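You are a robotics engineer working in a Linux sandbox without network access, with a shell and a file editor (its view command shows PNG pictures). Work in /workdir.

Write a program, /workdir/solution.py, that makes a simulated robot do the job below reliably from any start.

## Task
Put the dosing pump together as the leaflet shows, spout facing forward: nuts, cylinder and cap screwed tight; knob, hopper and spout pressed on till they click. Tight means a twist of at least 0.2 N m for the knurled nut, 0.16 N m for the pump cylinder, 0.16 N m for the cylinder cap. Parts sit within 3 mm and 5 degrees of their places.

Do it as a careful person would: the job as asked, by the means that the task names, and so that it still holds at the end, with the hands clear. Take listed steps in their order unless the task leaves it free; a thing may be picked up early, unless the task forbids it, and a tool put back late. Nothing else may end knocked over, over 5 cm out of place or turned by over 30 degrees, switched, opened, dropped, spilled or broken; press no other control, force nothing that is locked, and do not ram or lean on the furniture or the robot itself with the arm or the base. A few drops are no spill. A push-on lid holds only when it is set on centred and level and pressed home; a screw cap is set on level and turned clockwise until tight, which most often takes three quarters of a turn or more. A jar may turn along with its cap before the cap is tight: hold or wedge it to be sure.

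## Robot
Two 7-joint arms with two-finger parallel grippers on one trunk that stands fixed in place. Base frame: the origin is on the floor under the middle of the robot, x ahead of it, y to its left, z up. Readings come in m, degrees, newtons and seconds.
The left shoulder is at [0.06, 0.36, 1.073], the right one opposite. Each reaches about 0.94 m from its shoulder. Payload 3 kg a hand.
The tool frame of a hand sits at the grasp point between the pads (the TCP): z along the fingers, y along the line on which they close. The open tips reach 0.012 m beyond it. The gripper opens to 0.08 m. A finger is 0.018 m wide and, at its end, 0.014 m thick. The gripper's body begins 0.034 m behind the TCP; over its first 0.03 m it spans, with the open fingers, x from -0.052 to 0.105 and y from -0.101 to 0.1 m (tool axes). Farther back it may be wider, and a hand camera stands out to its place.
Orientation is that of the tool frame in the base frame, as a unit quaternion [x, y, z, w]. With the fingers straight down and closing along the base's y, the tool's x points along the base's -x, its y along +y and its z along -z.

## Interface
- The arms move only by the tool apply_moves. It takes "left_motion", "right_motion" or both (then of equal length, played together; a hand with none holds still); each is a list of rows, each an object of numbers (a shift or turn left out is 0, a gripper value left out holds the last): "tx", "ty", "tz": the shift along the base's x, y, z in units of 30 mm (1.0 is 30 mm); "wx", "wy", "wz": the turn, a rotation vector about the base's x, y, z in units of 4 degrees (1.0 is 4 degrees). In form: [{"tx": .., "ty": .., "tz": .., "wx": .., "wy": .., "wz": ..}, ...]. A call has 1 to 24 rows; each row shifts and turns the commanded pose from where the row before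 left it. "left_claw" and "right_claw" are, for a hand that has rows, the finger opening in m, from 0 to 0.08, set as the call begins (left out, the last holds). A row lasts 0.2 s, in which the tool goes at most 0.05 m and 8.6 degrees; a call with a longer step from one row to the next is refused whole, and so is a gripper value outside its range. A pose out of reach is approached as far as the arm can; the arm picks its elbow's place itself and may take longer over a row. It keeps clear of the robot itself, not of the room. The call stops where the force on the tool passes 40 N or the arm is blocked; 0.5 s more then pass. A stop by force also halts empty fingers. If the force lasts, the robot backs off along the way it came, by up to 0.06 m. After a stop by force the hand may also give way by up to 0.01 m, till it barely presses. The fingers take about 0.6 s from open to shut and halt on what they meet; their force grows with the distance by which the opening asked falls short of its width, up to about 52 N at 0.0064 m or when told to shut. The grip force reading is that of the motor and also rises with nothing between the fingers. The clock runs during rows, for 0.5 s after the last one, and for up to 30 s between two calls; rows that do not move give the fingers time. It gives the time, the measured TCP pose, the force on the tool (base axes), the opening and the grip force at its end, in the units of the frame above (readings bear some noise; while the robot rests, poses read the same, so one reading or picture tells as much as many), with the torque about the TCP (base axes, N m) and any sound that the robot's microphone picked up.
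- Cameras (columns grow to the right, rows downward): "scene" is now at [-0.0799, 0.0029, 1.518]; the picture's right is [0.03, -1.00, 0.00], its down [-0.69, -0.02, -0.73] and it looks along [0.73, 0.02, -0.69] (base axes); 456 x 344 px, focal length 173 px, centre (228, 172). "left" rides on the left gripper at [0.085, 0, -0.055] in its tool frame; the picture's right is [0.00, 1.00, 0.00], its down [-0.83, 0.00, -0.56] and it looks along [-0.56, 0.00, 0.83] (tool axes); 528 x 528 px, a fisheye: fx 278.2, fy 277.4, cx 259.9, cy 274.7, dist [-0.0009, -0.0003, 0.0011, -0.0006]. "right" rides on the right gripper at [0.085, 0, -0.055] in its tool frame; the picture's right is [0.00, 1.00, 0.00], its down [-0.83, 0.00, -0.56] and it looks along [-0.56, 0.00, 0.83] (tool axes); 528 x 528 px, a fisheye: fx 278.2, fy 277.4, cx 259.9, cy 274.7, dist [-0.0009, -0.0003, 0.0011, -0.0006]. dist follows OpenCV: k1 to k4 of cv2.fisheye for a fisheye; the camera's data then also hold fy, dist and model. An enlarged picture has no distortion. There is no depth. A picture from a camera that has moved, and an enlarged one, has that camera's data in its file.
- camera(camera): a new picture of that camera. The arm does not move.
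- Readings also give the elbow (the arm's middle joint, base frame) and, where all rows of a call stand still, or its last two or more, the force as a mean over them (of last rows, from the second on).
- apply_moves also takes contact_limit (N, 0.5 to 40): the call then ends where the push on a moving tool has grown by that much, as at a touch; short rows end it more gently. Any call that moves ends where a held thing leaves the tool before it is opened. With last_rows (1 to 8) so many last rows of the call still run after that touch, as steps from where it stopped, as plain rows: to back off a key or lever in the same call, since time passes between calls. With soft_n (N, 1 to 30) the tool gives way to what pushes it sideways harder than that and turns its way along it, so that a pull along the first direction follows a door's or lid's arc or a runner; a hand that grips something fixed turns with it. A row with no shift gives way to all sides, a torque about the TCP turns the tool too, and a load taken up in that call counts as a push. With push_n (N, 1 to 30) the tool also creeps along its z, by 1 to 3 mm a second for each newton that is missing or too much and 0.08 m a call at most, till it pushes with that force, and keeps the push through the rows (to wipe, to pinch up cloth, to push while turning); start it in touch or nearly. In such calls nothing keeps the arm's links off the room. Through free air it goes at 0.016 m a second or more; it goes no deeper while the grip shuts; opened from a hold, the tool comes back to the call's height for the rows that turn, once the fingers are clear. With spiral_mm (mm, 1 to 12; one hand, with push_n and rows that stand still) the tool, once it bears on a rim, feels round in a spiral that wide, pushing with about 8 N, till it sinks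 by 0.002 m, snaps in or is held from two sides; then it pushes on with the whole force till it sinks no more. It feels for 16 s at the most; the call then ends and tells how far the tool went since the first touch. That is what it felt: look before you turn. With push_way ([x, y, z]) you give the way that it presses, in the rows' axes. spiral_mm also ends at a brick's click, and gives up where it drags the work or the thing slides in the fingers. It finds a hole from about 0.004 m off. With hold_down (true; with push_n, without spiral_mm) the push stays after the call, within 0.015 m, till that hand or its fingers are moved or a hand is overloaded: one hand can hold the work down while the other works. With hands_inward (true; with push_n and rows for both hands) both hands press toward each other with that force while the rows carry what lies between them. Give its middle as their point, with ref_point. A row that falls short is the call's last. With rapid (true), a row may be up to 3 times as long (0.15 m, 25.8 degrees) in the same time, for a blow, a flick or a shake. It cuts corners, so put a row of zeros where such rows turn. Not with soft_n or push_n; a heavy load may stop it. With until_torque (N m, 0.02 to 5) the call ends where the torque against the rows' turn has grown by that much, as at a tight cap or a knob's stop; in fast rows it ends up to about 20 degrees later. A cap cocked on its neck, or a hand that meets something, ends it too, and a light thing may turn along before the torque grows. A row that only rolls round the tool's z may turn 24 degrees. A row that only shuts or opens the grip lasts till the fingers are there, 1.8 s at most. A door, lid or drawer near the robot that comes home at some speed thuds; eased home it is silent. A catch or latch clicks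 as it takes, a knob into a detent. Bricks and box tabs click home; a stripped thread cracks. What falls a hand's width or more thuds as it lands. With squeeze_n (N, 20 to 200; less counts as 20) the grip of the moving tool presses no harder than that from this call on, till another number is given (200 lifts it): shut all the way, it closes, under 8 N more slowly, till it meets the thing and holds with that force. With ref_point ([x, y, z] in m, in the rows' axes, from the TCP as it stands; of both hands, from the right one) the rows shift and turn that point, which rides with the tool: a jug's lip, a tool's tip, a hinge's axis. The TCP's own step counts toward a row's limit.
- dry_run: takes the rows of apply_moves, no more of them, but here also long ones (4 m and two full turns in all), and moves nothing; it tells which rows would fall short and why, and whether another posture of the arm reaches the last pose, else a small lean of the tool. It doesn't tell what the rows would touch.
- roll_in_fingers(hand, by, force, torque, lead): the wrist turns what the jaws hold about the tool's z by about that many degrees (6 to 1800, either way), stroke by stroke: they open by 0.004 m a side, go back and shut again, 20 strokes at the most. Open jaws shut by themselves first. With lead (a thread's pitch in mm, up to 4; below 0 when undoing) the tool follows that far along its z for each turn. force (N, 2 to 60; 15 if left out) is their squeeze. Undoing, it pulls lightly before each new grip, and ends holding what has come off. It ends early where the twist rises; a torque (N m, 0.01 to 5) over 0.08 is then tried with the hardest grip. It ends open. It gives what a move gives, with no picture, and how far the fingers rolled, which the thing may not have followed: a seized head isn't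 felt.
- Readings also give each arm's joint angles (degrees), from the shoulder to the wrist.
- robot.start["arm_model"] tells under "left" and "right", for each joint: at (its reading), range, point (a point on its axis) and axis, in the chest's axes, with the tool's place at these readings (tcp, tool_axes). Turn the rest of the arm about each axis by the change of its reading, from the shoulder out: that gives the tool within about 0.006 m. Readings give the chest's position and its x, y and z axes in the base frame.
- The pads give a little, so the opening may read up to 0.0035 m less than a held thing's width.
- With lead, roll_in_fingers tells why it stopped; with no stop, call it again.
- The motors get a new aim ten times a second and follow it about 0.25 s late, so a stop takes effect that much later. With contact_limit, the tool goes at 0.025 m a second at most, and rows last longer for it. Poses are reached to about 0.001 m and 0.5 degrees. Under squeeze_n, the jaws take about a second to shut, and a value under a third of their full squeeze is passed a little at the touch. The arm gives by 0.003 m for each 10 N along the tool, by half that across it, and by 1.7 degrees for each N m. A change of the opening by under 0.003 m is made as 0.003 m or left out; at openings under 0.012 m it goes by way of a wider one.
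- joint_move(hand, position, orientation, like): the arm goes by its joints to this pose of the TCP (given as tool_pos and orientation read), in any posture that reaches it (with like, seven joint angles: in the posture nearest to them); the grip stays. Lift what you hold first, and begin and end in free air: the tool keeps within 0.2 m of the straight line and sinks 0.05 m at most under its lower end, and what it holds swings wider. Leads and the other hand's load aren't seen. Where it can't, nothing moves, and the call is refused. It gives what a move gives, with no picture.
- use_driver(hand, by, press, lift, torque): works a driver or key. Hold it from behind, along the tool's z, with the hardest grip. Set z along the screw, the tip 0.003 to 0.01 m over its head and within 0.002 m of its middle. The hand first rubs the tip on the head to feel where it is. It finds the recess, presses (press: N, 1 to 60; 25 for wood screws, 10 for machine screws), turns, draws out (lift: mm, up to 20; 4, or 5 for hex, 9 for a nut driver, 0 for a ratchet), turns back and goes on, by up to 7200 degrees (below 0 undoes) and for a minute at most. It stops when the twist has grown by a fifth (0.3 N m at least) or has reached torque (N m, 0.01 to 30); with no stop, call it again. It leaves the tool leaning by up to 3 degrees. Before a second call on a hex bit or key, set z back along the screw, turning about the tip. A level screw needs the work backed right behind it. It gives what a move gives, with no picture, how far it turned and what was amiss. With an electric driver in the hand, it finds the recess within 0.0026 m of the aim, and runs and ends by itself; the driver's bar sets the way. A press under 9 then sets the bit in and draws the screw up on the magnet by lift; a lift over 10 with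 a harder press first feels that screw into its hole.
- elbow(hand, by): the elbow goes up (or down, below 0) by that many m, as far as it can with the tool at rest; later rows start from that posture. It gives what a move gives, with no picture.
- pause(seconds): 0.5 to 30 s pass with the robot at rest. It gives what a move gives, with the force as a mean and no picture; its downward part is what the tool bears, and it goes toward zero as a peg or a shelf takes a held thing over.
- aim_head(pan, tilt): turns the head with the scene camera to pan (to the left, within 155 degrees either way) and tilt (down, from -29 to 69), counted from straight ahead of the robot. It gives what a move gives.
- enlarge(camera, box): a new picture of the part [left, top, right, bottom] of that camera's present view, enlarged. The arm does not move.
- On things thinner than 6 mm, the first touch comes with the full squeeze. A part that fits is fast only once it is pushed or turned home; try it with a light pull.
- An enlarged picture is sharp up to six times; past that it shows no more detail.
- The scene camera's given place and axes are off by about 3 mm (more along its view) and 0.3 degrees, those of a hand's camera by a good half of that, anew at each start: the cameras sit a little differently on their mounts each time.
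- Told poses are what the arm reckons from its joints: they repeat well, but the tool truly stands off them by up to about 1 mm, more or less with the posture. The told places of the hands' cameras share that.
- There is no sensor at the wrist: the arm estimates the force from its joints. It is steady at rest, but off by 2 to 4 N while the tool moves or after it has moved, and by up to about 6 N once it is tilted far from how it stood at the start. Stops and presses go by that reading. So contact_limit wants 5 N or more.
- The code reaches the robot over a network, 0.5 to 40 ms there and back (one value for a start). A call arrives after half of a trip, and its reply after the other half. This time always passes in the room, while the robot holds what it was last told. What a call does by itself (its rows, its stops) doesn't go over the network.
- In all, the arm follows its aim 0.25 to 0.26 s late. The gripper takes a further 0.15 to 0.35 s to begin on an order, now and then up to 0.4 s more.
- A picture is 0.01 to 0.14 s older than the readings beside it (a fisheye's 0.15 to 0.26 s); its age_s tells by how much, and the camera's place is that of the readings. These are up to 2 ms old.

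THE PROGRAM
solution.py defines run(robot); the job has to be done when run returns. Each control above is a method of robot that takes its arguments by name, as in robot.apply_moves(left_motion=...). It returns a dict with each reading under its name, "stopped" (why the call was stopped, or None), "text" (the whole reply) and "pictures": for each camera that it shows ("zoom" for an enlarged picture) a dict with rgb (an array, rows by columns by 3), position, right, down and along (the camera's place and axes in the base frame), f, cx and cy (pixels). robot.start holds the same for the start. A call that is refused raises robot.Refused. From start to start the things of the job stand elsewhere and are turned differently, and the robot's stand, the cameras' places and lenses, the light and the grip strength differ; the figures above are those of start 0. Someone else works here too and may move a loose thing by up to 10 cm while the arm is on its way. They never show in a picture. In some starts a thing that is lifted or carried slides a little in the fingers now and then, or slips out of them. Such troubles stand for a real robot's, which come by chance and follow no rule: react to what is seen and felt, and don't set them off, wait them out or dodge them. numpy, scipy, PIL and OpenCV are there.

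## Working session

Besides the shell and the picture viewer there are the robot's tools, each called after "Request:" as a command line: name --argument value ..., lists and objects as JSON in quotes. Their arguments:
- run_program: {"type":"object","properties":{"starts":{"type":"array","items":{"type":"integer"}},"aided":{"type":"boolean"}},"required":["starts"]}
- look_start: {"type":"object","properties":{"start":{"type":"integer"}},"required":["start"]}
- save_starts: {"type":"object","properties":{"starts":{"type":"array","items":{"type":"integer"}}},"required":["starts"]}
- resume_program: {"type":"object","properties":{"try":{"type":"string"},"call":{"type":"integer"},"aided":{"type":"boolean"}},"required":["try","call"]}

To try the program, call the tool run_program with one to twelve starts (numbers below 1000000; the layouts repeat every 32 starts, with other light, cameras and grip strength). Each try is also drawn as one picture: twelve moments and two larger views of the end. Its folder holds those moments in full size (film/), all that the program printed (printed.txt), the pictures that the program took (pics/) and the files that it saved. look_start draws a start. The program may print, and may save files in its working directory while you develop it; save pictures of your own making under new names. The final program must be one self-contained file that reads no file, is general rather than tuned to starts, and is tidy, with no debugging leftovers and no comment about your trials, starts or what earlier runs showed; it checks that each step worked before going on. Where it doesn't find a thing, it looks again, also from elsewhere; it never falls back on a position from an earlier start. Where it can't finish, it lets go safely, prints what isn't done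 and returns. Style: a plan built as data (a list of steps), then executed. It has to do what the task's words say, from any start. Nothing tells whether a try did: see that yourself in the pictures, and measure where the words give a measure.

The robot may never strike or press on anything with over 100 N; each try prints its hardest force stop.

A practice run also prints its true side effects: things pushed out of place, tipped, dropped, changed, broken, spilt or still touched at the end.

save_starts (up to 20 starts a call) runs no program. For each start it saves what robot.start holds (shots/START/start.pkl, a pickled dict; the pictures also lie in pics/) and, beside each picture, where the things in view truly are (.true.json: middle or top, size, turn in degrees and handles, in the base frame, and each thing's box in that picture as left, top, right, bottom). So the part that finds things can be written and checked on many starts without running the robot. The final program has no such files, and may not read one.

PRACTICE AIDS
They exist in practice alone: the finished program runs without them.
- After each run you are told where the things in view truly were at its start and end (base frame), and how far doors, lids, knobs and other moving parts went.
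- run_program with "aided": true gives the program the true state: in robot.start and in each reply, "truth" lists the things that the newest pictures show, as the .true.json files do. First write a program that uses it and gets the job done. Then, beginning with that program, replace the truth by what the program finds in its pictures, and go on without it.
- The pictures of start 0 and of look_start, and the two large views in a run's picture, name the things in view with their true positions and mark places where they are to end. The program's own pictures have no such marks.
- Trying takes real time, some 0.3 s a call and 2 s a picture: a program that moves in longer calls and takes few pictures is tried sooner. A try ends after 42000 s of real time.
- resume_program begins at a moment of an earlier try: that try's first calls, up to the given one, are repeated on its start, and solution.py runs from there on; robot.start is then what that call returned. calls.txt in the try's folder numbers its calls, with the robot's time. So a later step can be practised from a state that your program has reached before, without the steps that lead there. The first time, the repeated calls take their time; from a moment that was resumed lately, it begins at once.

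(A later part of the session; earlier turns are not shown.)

```bash
cd /workdir && ls && wc -l dev/*.py
```

```text
bak
data
dev
pics
runs
shots
solution.py
start0
tools
    34 dev/base.py
    19 dev/e1.py
    38 dev/e2.py
    24 dev/e3.py
    26 dev/e4.py
     7 dev/e5.py
    21 dev/e6.py
   154 dev/hook.py
    18 dev/hook_skip.py
   509 dev/p1_old.py
   711 dev/p1_vision.py
   276 dev/p2_arm.py
    93 dev/p2_old.py
   961 dev/p3_job.py
   105 dev/x0.py
    24 dev/x1.py
    39 dev/x10.py
    25 dev/x11.py
    49 dev/x12.py
    32 dev/x13.py
    34 dev/x14.py
    24 dev/x15.py
    49 dev/x16.py
    26 dev/x2.py
     5 dev/x3.py
    39 dev/x4.py
    12 dev/x5.py
    24 dev/x6.py
    21 dev/x7.py
    24 dev/x8.py
    24 dev/x9.py
  3447 total
```

```bash
cd /workdir && cat dev/p1_vision.py
```

```text
"""Assembles the dosing pump: the plan is the list PLAN at the end, run() works through it."""
from dataclasses import dataclass, replace
from functools import partial

import cv2
import numpy as np
from scipy.spatial.transform import Rotation

MM = 1e-3
TABLE = 0.740
TRAY = TABLE + 5 * MM
UP = np.array([0.0, 0.0, 1.0])


# ---------------------------------------------------------------- frames

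def frame(position=(0, 0, 0), rotation=None):
    pose = np.eye(4)
    pose[:3, 3] = position
    if rotation is not None:
        pose[:3, :3] = rotation
    return pose


def turn(axis, degrees):
    return Rotation.from_euler(axis, degrees, degrees=True).as_matrix()


def upright(position, yaw=0.0):
    return frame(position, turn("z", yaw))


def twist(step):
    """The pose made by a shift (m) and a rotation vector (degrees)."""
    return frame(step[:3], cv2.Rodrigues(np.radians(np.asarray(step[3:], float)))[0])


def moved(pose, points):
    return np.asarray(points, float) @ pose[:3, :3].T + pose[:3, 3]


def inverse(pose):
    return frame(-pose[:3, :3].T @ pose[:3, 3], pose[:3, :3].T)


def place_of(pose):
    return pose[:3, 3].copy()


def yaw_of(pose):
    return float(np.degrees(np.arctan2(pose[1, 0], pose[0, 0])))


def levelled(pose):
    return upright(pose[:3, 3], yaw_of(pose))


def tilt_of(pose):
    return float(np.degrees(np.arccos(np.clip(pose[2, 2], -1, 1))))


def wrapped(degrees, period=360.0):
    return (degrees + period / 2) % period - period / 2


def apart(a, b):
    """The level distance of two points."""
    return float(np.hypot(a[0] - b[0], a[1] - b[1]))


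def circle(count):
    angles = (np.arange(count) + 0.5) * 2 * np.pi / count
    return np.stack([np.cos(angles), np.sin(angles), 0 * angles], 1)


# ---------------------------------------------------------------- pictures

class Picture:
    """A camera picture, scaled so that the table top is white, and where it was taken from."""

    def __init__(self, data, pose=None, white=(185.0, 175.0, 165.0)):
        u, _, vt = np.linalg.svd(np.array([data["right"], data["down"], data["along"]]).T)
        self.pose = frame(data["position"], u @ vt) if pose is None else pose
        self.focal = np.array([data["f"], data.get("fy", data["f"])])
        self.centre = np.array([data["cx"], data["cy"]]) - 0.5
        self.dist = data.get("dist") if data.get("model") == "fisheye" else None
        rgb = np.asarray(data["rgb"], np.float32) / np.float32(white)
        self.rgb = cv2.GaussianBlur(rgb, (0, 0), 0.7)

    @property
    def eye(self):
        return self.pose[:3, 3]

    def project(self, points, pose=None):
        pose = self.pose if pose is None else pose
        local = (points - pose[:3, 3]) @ pose[:3, :3]
        if self.dist is None:
            scale = 1 / np.maximum(local[..., 2], 1e-4)
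        else:
            radius = np.hypot(local[..., 0], local[..., 1]) + 1e-12
            angle = np.arctan2(radius, local[..., 2])
            scale = angle * np.polyval([*self.dist[::-1], 1], angle ** 2) / radius
        return self.centre + self.focal * local[..., :2] * scale[..., None]

    def shows(self, pixels, border=3):
        size = np.array(self.rgb.shape[1::-1])
        inside = ((pixels > border) & (pixels < size - 1 - border)).all(-1)
        if self.dist is not None:
            inside &= np.linalg.norm((pixels - self.centre) / self.focal, axis=-1) < 1.0
        return inside

    def sample(self, pixels):
        pixels = np.clip(pixels, -10, 2000).astype(np.float32)
        return cv2.remap(self.rgb, pixels[..., 0], pixels[..., 1], cv2.INTER_LINEAR,
                         borderMode=cv2.BORDER_REPLICATE)

    def plan(self, xs, ys, height):
        """The level plane at this height seen from above (rows along x), and where it shows."""
        grid = np.stack(np.broadcast_arrays(xs[:, None], ys[None, :], height), -1)
        pixels = self.project(grid)
        return self.sample(pixels), self.shows(pixels)


# Hue and its tolerance (degrees), then the ranges of saturation and of value.
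COLOURS = {
    "teal": (192, 16, (0.09, 0.7), (0.25, 0.95)),
    "navy": (229, 18, (0.14, 0.4), (0.2, 0.85)),
    "white": (0, 999, (0.0, 0.1), (0.95, 2.0)),
    "grey": (0, 999, (0.0, 0.12), (0.6, 2.0)),
    "table": (0, 999, (0.0, 0.07), (0.75, 1.3)),
    "slate": (0, 999, (0.0, 0.1), (0.0, 0.85)),
    "black": (0, 999, (0.0, 1.0), (0.0, 0.36)),
    "red": (-3, 11, (0.28, 1.0), (0.3, 2.0)),
    "scarlet": (8, 9, (0.45, 1.0), (0.5, 2.0)),
    "orange": (24, 9, (0.22, 1.0), (0.4, 2.0)),
    "brass": (40, 9, (0.15, 1.0), (0.5, 2.0)),
    "green": (137, 18, (0.25, 1.0), (0.08, 1.3)),
    "blue": (218, 12, (0.42, 1.0), (0.3, 2.0)),
}


def likeness(rgb, colours):
    """How well pixels agree with a named colour, or with one of several ("brass or white"), from 0 to 1."""
    hsv = cv2.cvtColor(np.ascontiguousarray(rgb, np.float32), cv2.COLOR_RGB2HSV)
    misfits = []
    for colour in colours.split(" or "):
        hue, tolerance, saturations, values = COLOURS[colour]
        misfits.append((wrapped(hsv[..., 0] - hue) / tolerance) ** 4
                       + ((hsv[..., 1] - np.clip(hsv[..., 1], *saturations)) / 0.04) ** 2
                       + ((hsv[..., 2] - np.clip(hsv[..., 2], *values)) / 0.1) ** 2)
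    return np.exp(-0.5 * np.min(misfits, 0)).astype(np.float32)


# ---------------------------------------------------------------- shapes (sizes in mm)
# edges(eye) gives points on the edges that face the eye and the way each edge runs there;
# contains(points) tells which points lie inside, so that one shape can hide another.

class Lathe:
    """A turned solid; its profile of (radius, height) runs from below round the outside."""

    def __init__(self, profile, at=(0, 0, 0), rotation=None):
        self.profile = np.array(profile, float) * MM
        self.pose = frame(np.array(at) * MM, rotation)
        self.back = inverse(self.pose)
        run = np.diff(self.profile, axis=0)
        self.lengths = np.linalg.norm(run, axis=1)
        self.normals = run[:, ::-1] * [1, -1] / self.lengths[:, None]
        self.cell = 0.2 * MM
        corners = np.round(self.profile / self.cell).astype(np.int32)
        mask = np.zeros(corners.max(0)[::-1] + 4, np.uint8)
        cv2.fillPoly(mask, [corners], 1)
        self.mask = cv2.erode(mask, np.ones((3, 3), np.uint8)) > 0

    def contains(self, points):
        local = moved(self.back, points)
        row = np.round(local[..., 2] / self.cell).astype(int)
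        column = np.round(np.hypot(local[..., 0], local[..., 1]) / self.cell).astype(int)
        rows, columns = self.mask.shape
        return (row > 0) & self.mask[np.clip(row, 0, rows - 1), np.minimum(column, columns - 1)]

    def skin(self):
        """Points just under its outer side and its foot; at a grazing angle they are hidden."""
        rings = [circle(16) * r + UP * z for n, start, end, length
                 in zip(self.normals, self.profile, self.profile[1:], self.lengths) if n[0] > 0.5 or start[1] == end[1] == 0
                 for r, z in np.linspace(start, end, 2 + int(length / (7 * MM) + 0.7))[1:-1] - 0.6 * MM * n]
        return moved(self.pose, np.vstack(rings))

    def edges(self, eye):
        eye = moved(self.back, eye)
        ring = circle(48)
        points, ways = [np.zeros((0, 3))], [np.zeros((0, 3))]
        facing = [n[0] * (ring @ eye - r) + n[1] * (eye[2] - z) > 0
                  for n, (r, z) in zip(self.normals, self.profile)]
        for i in range(1, len(self.profile) - 1):
            before, after = self.normals[i - 1], self.normals[i]
            if before[0] * after[1] - before[1] * after[0] < 0:
                continue
            seen = facing[i - 1] | facing[i]
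            points.append(ring[seen] * self.profile[i, 0] + UP * self.profile[i, 1])
            ways.append(np.cross(UP, ring[seen]))
        for n, start, end, length in zip(self.normals, self.profile, self.profile[1:], self.lengths):
            if n[0] < 0.05:
                continue
            cosine = (start[0] - n[1] * (eye[2] - start[1]) / n[0]) / (np.hypot(*eye[:2]) + 1e-9)
            if abs(cosine) >= 1:
                continue
            count = int(np.ceil(length / (2.5 * MM)))
            along = start + (end - start) * ((np.arange(count) + 0.5) / count)[:, None]
            for side in (-1, 1):
                angle = np.arctan2(eye[1], eye[0]) + side * np.arccos(cosine)
                axes = np.array([[np.cos(angle), np.sin(angle), 0], UP])
                points.append(along @ axes)
                ways.append(np.tile((end - start) @ axes / length, (count, 1)))
        return moved(self.pose, np.vstack(points)), np.vstack(ways) @ self.pose[:3, :3].T


class Ball:
    """A polished ball: its edges are its outline and the line along which it mirrors the horizon."""

    def __init__(self, radius):
        self.radius = radius * MM

    def contains(self, points):
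        return np.linalg.norm(points - UP * self.radius, axis=-1) < 0.95 * self.radius

    def edges(self, eye):
        sight = eye - UP * self.radius
        share, sight = self.radius / np.linalg.norm(sight), sight / np.linalg.norm(sight)
        rim = share * sight + circle(32)[:, :2] @ np.linalg.svd(sight[None])[2][1:] * np.sqrt(1 - share ** 2)
        horizon = sight + circle(32) - 0.1 * UP
        loops = [rim, horizon / np.linalg.norm(horizon, axis=1, keepdims=True)]
        ways = np.vstack([np.roll(loop, 1, 0) - np.roll(loop, -1, 0) for loop in loops])
        return (UP + np.vstack(loops)) * self.radius, ways / np.linalg.norm(ways, axis=1, keepdims=True)


class Slab:
    """A box, or with no height a painted patch; of a box only the outline counts as edges."""

    def __init__(self, size, at=(0, 0, 0)):
        self.size, self.at = np.array(size) * MM, np.array(at) * MM

    def contains(self, points):
        return (np.abs(points - self.at - UP * self.size[2] / 2) < self.size / 2 - 0.3 * MM).all(-1)

    def edges(self, eye):
        points, ways = [], []
        for out, way in ((0, 1), (1, 0)):
            count = int(self.size[way] / (4 * MM))
            for side in (-1, 1):
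                line = np.zeros((count, 3))
                line[:, way] = ((np.arange(count) + 0.5) / count - 0.5) * (self.size[way] - 2 * MM)
                line[:, out] = side * self.size[out] / 2
                if side * (eye - self.at)[out] < self.size[out] / 2 + 2 * MM:
                    line[:, 2] = self.size[2]
                points.append(line + self.at)
                ways.append(np.tile(np.eye(3)[way], (count, 1)))
        return np.vstack(points), np.vstack(ways)


class Rim:
    """The mouth of a hole, or a painted circle, in a level face."""

    def __init__(self, diameter, at):
        self.radius, self.at = diameter * MM / 2, np.array(at) * MM

    def contains(self, points):
        return np.zeros(points.shape[:-1], bool)

    def edges(self, eye):
        ring = circle(int(np.clip(self.radius * 2 * np.pi / (2 * MM), 20, 40)))
        return self.at + ring * self.radius, np.cross(UP, ring)


class Lines:
    """Straight marks, each given by its two ends."""

    def __init__(self, ends):
        self.ends = np.array(ends, float) * MM

    def contains(self, points):
        return np.zeros(points.shape[:-1], bool)

    def edges(self, eye):
        start, run = self.ends[:, None, 0], self.ends[:, None, 1] - self.ends[:, None, 0]
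        points = start + run * np.linspace(0.1, 0.9, 8)[None, :, None]
        ways = np.broadcast_to(run / np.linalg.norm(run, axis=-1, keepdims=True), points.shape)
        return points.reshape(-1, 3), ways.reshape(-1, 3)


class Placed:
    """A shape, or a whole model, at a pose."""

    def __init__(self, shape, pose):
        self.shape, self.pose, self.back = shape, pose, inverse(pose)

    def contains(self, points):
        return self.shape.contains(moved(self.back, points))

    def edges(self, eye):
        points, ways = self.shape.edges(moved(self.back, eye))
        return moved(self.pose, points), ways @ self.pose[:3, :3].T


def dots(colour, radius, at):
    return colour, (circle(12) * radius + at) * MM


def stripes(colour, length, offsets, height):
    xs = np.linspace(-length / 2, length / 2, 15)
    return colour, np.array([(x, y, height) for x in xs for y in offsets]) * MM


def border(colour, x, y, height):
    shares = np.linspace(-1, 1, 12)
    return colour, np.array([point for a in shares for b in (-1, 1)
                             for point in ((a * x, b * y, height), (b * x, a * y, height))]) * MM


@dataclass(eq=False)
class Model:
    """How a kind of part looks. Its origin is the middle of its foot; sizes are in m."""
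    shapes: list
    paint: list          # colours and points that bear them
    face: float          # height of the level face by which it is first found
    height: float
    breadth: float       # how far it reaches from its x axis
    length: float = 0.0  # of a flat part, along its x
    period: float = 0.0  # the turn after which it looks the same; 0 if it is round
    coat: str = ""       # the colour of its side, if it can fall over

    @property
    def squat(self):
        return not self.length and self.height < 2.5 * self.breadth

    def box(self, pose, margin):
        """The corners of a box round it."""
        x, y = max(self.length / 2, self.breadth) + margin, self.breadth + margin
        return moved(pose, [(a, b, c) for a in (-x, x) for b in (-y, y) for c in (0, self.height)])

    def edges(self, eye):
        found = [shape.edges(eye) for shape in self.shapes]
        return np.vstack([f[0] for f in found]), np.vstack([f[1] for f in found])

    def contains(self, points):
        inside = np.zeros(points.shape[:-1], bool)
        near = (points[..., 2] > 0) & (points[..., 2] < self.height) & (np.abs(points[..., 1]) < self.breadth)
        near &= np.abs(points[..., 0]) < max(self.length / 2, self.breadth)
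        if near.any():
            inside[near] = np.any([shape.contains(points[near]) for shape in self.shapes], 0)
        return inside


STUD, PORT = 93, 55


def plate(height, rims, paint, period):
    holes = [Rim(diameter, (x, 0, height)) for x, diameter in rims + [(-STUD, 9.2), (STUD, 9.2)]]
    return Model([Slab((216, 48, height))] + holes, paint, height * MM, height * MM, 24 * MM, 216 * MM, period)


def turned(coat, profile, paint, face, *marks, period=0):
    radius, height = np.max(profile, 0) * MM
    return Model([Lathe(profile), *marks], paint, face * MM, height, radius, 0.0, period, coat)


STUD_PROFILE = [(0, 0), (4, 0), (4, 66), (3, 67), (0, 67)]
POCKETS = [(-PORT, 24.6), (0, 11.6), (PORT, 24.6)]
MODELS = {
    "tray": Model([Slab((284, 244, 11))], [border("navy", 134, 115, 11), border("table", 156, 136, 11)],
                  11 * MM, 11 * MM, 122 * MM, 284 * MM, 180),
    "stand": Model([Slab((240, 120, 12))] + [Slab((42, 22, 0), (u, -43.7, 12)) for u in (-PORT, PORT)]
                   + [Lathe(STUD_PROFILE, (u, 0, 12)) for u in (-STUD, STUD)],
< truncated lines 373-412 >
...de in (-1, 1) for ends in outline]
    pads = [("black", np.array([(9, side * (width / 2 / MM + y), z) for y in (3, 7) for z in (-3, 2, 7)]) * MM)
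            for side in (-1, 1)]
    return Model([Lines(marks)], pads, 0.0, 0.0, 0.0)


# ---------------------------------------------------------------- finding and measuring

SIGHT_STEPS = np.r_[1:12:1.0, 12:40:2.0, 40:150:4.0] * MM


@dataclass
class Sighting:
    pose: np.ndarray
    support: float   # share of the model's edges that the picture bears out
    colour: float    # how well its colours agree

    @property
    def score(self):
        return self.support * min(1.0, self.colour / 0.75)


def best(sightings):
    return max(sightings, key=lambda seen: seen.score, default=Sighting(np.eye(4), 0.0, 0.0))


def in_sight(picture, model, pose, points, hidden):
    """Which of the model's points the picture shows, with neither the model nor anything else before them."""
    shown = picture.shows(picture.project(moved(pose, points)))
    sight = moved(inverse(pose), picture.eye) - points[shown]
    sight /= np.linalg.norm(sight, axis=1, keepdims=True)
    rays = points[shown, None] + sight[:, None] * SIGHT_STEPS[None, :, None]
    blocked = model.contains(rays)
    if hidden is not None:
        blocked |= hidden(moved(pose, rays))
    shown[shown] = ~blocked.any(1)
    return shown


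def outline(picture, model, pose, hidden):
    """The points of the model's edges that the picture shows, and the way each edge runs there."""
    points, ways = model.edges(moved(inverse(pose), picture.eye))
    shown = in_sight(picture, model, pose, points, hidden)
    return points[shown], ways[shown]


def edges_in(picture, pose, points, ways):
    """The pixels of edge points, the edges' normals there and the pixels per m."""
    pixels = picture.project(moved(pose, points))
    runs = picture.project(moved(pose, points + 0.1 * MM * ways)) - pixels
    normals = runs[:, ::-1] * [1, -1] / (np.linalg.norm(runs, axis=1, keepdims=True) + 1e-9)
    return pixels, normals, picture.focal[0] / np.linalg.norm(moved(pose, points) - picture.eye, axis=1)


def contrast_across(picture, pixels, normals, offsets):
    """How fast the colour changes across each edge point, at each offset (pixels) from it."""
    line = pixels[:, None] + normals[:, None] * offsets[None, :, None]
    aside = (normals[:, ::-1] * [1, -1])[:, None]
    colours = sum(picture.sample(line + step * aside) for step in (-1.2, 0, 1.2)) / 3
    return np.linalg.norm(np.gradient(colours, offsets, axis=1), axis=-1)


def best_shift(picture, pixels, normals, reach):
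    """The shift of the whole outline (pixels) that lays it on the most contrast."""
    step = max(1.0, reach / 14)
    steps = np.arange(-np.ceil(reach / step), np.ceil(reach / step) + 1) * step
    shifts = np.stack(np.meshgrid(steps, steps), -1).reshape(-1, 2)
    lines = pixels[None] + shifts[:, None]
    gap = normals * max(1.0, 0.7 * step)
    contrast = np.linalg.norm(picture.sample(lines + gap) - picture.sample(lines - gap), axis=-1)
    return shifts[np.argmax((contrast / (contrast + 0.15)).mean(1))]


def match_edges(picture, pose, points, ways, reach, slide):
    """For each edge point of a model, the nearest clear edge in the picture."""
    pixels, normals, scale = edges_in(picture, pose, points, ways)
    if slide:
        pixels = pixels + best_shift(picture, pixels, normals, slide * np.median(scale))
    window = max(2.0, reach * np.median(scale))
    offsets = np.arange(-np.ceil(window) - 1, np.ceil(window) + 1.1, 0.5)
    contrast = contrast_across(picture, pixels, normals, offsets)
    left, middle, right = contrast[:, :-2], contrast[:, 1:-1], contrast[:, 2:]
    peaks = np.where((middle >= left) & (middle > right), middle, 0)
    best = np.argmax(peaks * np.exp(-(offsets[1:-1] / window) ** 2), 1)
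    left, middle, right, peak = (a[np.arange(len(best)), best] for a in (left, middle, right, peaks))
    found = offsets[best + 1] + 0.25 * (right - left) / np.maximum(2 * middle - left - right, 1e-6) * (peak > 0)
    weight = np.clip((peak - 0.015) / 0.05, 0, 1)
    return pixels + normals * found[:, None], normals, scale, weight


def colour_agreement(picture, model, pose, hidden):
    marks = []
    for colour, points in model.paint:
        points = points[in_sight(picture, model, pose, points, hidden)]
        if len(points) >= 3:
            marks.append(likeness(picture.sample(picture.project(moved(pose, points))[None]), colour).mean())
    return float(np.mean(marks) + np.min(marks)) / 2 if marks else 0.0


def standing(model):
    """How far a part that stands level may be from its guess: shifts (m) and turns (degrees)."""
    return np.array([10 * MM, 10 * MM, (0.3 if model.length else 0.03) * MM, 0.02, 0.02, 5 if model.period else 1e-3])


def fit(picture, model, guess, spread=None, slide=3 * MM, hidden=None, axes=None):
    """Moves the guess till the model's edges lie on the picture's.

    spread tells how far it may be off, along and about its own axes or those given."""
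    spread = standing(model) if spread is None else np.asarray(spread, float)
    axes = guess if axes is None else axes
    values, offset = np.zeros(6), inverse(axes) @ guess

    def posed(trial):
        return axes @ twist(trial * spread) @ offset

    for index, reach in enumerate(np.array([1.5, 1.5, 1.0, 0.6, 0.4]) * MM):
        pose = posed(values)
        if index < 2:
            points, ways = outline(picture, model, pose, hidden)
            if len(points) < 12:
                return Sighting(guess, 0.0, 0.0)
        pixels, normals, scale, weight = match_edges(picture, pose, points, ways, reach, slide if index == 0 else 0)
        grain = np.maximum(0.3 * MM, 0.6 / scale)

        def misses(trial):
            return ((picture.project(moved(posed(trial), points)) - pixels) * normals).sum(1) / scale

        miss, trust = misses(values), weight
        slopes = np.stack([misses(values + step) - miss for step in 1e-3 * np.eye(6)], 1) / 1e-3
        for _ in range(4):
            weighted = slopes.T * trust / grain ** 2
            values = values - np.linalg.solve(weighted @ slopes + np.eye(6), weighted @ miss + values)
            miss = misses(values)
            trust = weight / (1 + (miss / np.maximum(0.4 * reach, 0.6 * grain)) ** 2) ** 2
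    pose = posed(values)
    support = float((weight * np.exp(-0.5 * (miss / grain) ** 2)).mean())
    return Sighting(pose, support, colour_agreement(picture, model, pose, hidden))


def face_stencil(model, pose):
    """The edges of an upright model's face (points and ways) and its painted points, as a plan view shows them."""
    points, ways = model.edges(UP * 10)
    level = (np.abs(points[:, 2] - model.face) < 3.5 * MM) & (np.abs(ways[:, 2]) < 0.1)
    return moved(pose, points[level]), ways[level] @ pose[:3, :3].T, [moved(pose, marks) for _, marks in model.paint]


def cast_stencil(picture, height, model, pose):
    """The same for a model in any pose: what the camera sees of it, cast on the plan at this height."""
    def cast(points):
        rays = moved(pose, points) - picture.eye
        return picture.eye + rays * (height - picture.eye[2]) / rays[:, 2:]

    points, ways = outline(picture, model, pose, None)
    marks = [cast(marks[in_sight(picture, model, pose, marks, None)]) for _, marks in model.paint]
    return cast(points), cast(points + 0.1 * MM * ways) - cast(points), marks


def guesses(picture, model, area, height, poses, stencil, count, blur=0.0):
    """The likeliest places within area (x and y ranges) for poses at its middle, by their stencils in a plan view."""
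    cell = 2.5 * MM if model.length else 1.0 * MM
    middle, stencils = np.mean(area, 1), [stencil(model, pose) for pose in poses]
    half = int(max(np.abs(np.vstack([spots, *marks])[:, :2] - middle).max(initial=0) for spots, _, marks in stencils) / cell) + 4
    xs, ys = (np.arange(low - half * cell, high + (half + 1) * cell, cell) for low, high in area)
    plan, shown = picture.plan(xs, ys, height)
    plan = cv2.GaussianBlur(plan, (0, 0), 0.7)
    gx, gy = np.gradient(plan, axis=(0, 1))
    xx, yy, xy = (gx * gx).sum(-1), (gy * gy).sum(-1), (gx * gy).sum(-1)
    fields = [(xx - yy) / (xx + yy + 0.003), 2 * xy / (xx + yy + 0.003)]
    fields += [likeness(plan, colour) for colour, _ in model.paint]
    fields = [cv2.GaussianBlur(np.float32(f * shown), (0, 0), blur / cell + 0.01) for f in fields]

    def matched(values, spots, weights):
        kernel = np.zeros((2 * half + 1, 2 * half + 1), np.float32)
        np.add.at(kernel, tuple((np.round((spots[:, :2] - middle) / cell).astype(int) + half).T), weights / max(len(spots), 1))
        return cv2.filter2D(values, -1, kernel)[half:-half, half:-half]

    scores = []
    for spots, ways, marks in stencils:
        double = 2 * np.arctan2(ways[:, 1], ways[:, 0]) + np.pi
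        edges = matched(fields[0], spots, np.cos(double)) + matched(fields[1], spots, np.sin(double))
        colours = [matched(field, points, 1.0) for field, points in zip(fields[2:], marks)]
        scores.append(np.maximum(edges, 0) * (0.05 + np.mean(colours, 0) + np.min(colours, 0)) / 2)
    merit, which = np.max(scores, 0), np.argmax(scores, 0)
    found = []
    for _ in range(count):
        i, j = np.unravel_index(np.argmax(merit), merit.shape)
        if merit[i, j] < 0.03:
            break
        found.append(frame((xs[i + half] - middle[0], ys[j + half] - middle[1], 0)) @ poses[which[i, j]])
        cv2.circle(merit, (int(j), int(i)), int(min(model.breadth, 25 * MM) / cell), 0, -1)
    return found


def upright_guesses(picture, model, area, foot, yaws, count):
    poses = [upright((*np.mean(area, 1), foot), yaw) for yaw in yaws]
    return guesses(picture, model, area, foot + model.face, poses, face_stencil, count)


def best_turn(picture, model, place, yaws, hidden):
    """The upright pose at this place whose outline lies on the most contrast."""
    def merit(pose):
        pixels, normals, _ = edges_in(picture, pose, *outline(picture, model, pose, hidden))
        if not len(pixels):
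            return -np.inf
        contrast = contrast_across(picture, pixels, normals, np.arange(-2.0, 2.1)).max(1)
        return (contrast / (contrast + 0.03) - 0.5).sum()

    return max((upright(place, yaw) for yaw in yaws), key=merit)


def detect(picture, model, area, floor, yaws=None, count=3, hidden=None):
    """The sightings of a model that stands upright within area, on the height floor(place)."""
    if yaws is None:
        yaws = np.arange(0, model.period or 1, 4.0)
    found = []
    for guess in upright_guesses(picture, model, area, floor(np.mean(area, 1)), yaws if model.length else yaws[:1], count):
        guess[2, 3] = floor(place_of(guess))
        seen = fit(picture, model, guess, hidden=hidden)
        if model.period and not model.length and seen.score > 0.15:
            seen = fit(picture, model, best_turn(picture, model, place_of(seen.pose), yaws, hidden), hidden=hidden)
        found.append(seen)
    return found


def middle_of(model, pose):
    return moved(pose, UP * model.height / 2)


def lowest(model, pose):
    """The height of the model's lowest point."""
    if model.length:
        return model.box(pose, 0)[:, 2].min()
    if not model.coat:
        return pose[2, 3]
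    radii, heights = model.shapes[0].profile.T
    return pose[2, 3] + (heights * pose[2, 2] - radii * np.hypot(*pose[2, :2])).min()


def resting(model, place, rotation):
    """The pose in which the model, so turned, rests on a floor with its middle over this place."""
    pose = frame(rotation=rotation)
    return frame(place - np.r_[middle_of(model, pose)[:2], lowest(model, pose)], rotation)


def fit_fallen(picture, model, pose, floor, hidden):
    """Fits a part that may lean or rest on something, by trying it higher, sloped and turned."""
    def gap(pose):
        return (lowest(model, pose) - floor(middle_of(model, pose))) / MM

    def merit(seen):
        return seen.score - 0.01 * np.sqrt(max(gap(seen.pose) - 1, 0)) - 0.02 * max(-gap(seen.pose) - 1, 0)

    def lifted(pose, rise):
        sight = picture.eye - middle_of(model, pose)
        return frame(rise * MM * sight / sight[2]) @ pose

    def tried(start, rise=0, angles=(0, 0, 0)):
        start = lifted(start, rise)
        axes = upright(middle_of(model, start), yaw_of(start[:, 0 if model.length else 2:]))
        start = axes @ twist((0, 0, 0, *angles)) @ inverse(axes) @ start
        return fit(picture, model, start, (8 * MM, 8 * MM, 1.5 * MM, 6, 6, 6), 4 * MM, hidden, axes)

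    step = min(14, 0.9 / max(model.length, model.height))
    changes = [(0,), (10,), (-6,)] + [(0, side * axis * (16, step, step)) for axis in np.eye(3) for side in (-1, 1)]
    seen = tried(pose)
    for _ in range(4 if seen.score > 0.13 else 0):
        better = max((tried(seen.pose, *change) for change in changes), key=merit)
        if merit(better) < merit(seen) + 0.01:
            break
        seen = better
    return Sighting(lifted(seen.pose, max(0, -gap(seen.pose))), seen.support + merit(seen) - seen.score, seen.colour)


def detect_stray(picture, model, area, floor, hidden):
    """The sightings of a model within area that may stand, lean, lie or be upside down."""
    found = [replace(seen, support=seen.support + 0.08) for seen in detect(picture, model, area, floor, hidden=hidden)]
    if best(found).score > 0.8 or not (model.length or model.coat):
        return found
    place = np.r_[np.mean(area, 1), floor(np.mean(area, 1))]
    poses = [pose for rise in (0, 0.02 if model.length else 0.01) for pose in
             upright_guesses(picture, model, area, place[2] + rise, np.arange(0, model.length and model.period or 1, 4), 2)]
    if model.period and not model.length:
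        poses = [seen.pose for seen in found]
    found += [fit_fallen(picture, model, pose, floor, hidden) for pose in poses]
    if model.coat:
        model, height = replace(model, paint=[(model.coat, model.shapes[0].skin())]), place[2] + model.breadth
        for tilt in (90, 180) if model.squat else (65, 90):
            yaws = np.arange(0, 360, 360 if tilt == 180 else 15 if model.squat else 7.5)
            poses = [resting(model, place, turn("ZYZ", (yaw, tilt, roll)))
                     for yaw in yaws for roll in ((9, 171) if model.period else (0,))]
            poses = guesses(picture, model, area, height, poses, partial(cast_stencil, picture, height), 2, model.height / 80)
            found += [fit_fallen(picture, model, pose, floor, hidden) for pose in poses]
    return found


def turned_like(model, pose, other):
    """Of the turns about its axis in which the model looks as in this pose, the nearest to another pose."""
    change = inverse(pose) @ other
    angle = np.degrees(np.arctan2(change[1, 0] - change[0, 1], change[0, 0] + change[1, 1]))
    return pose @ upright((0, 0, 0), model.period * round(angle / model.period) if model.period else angle)
```

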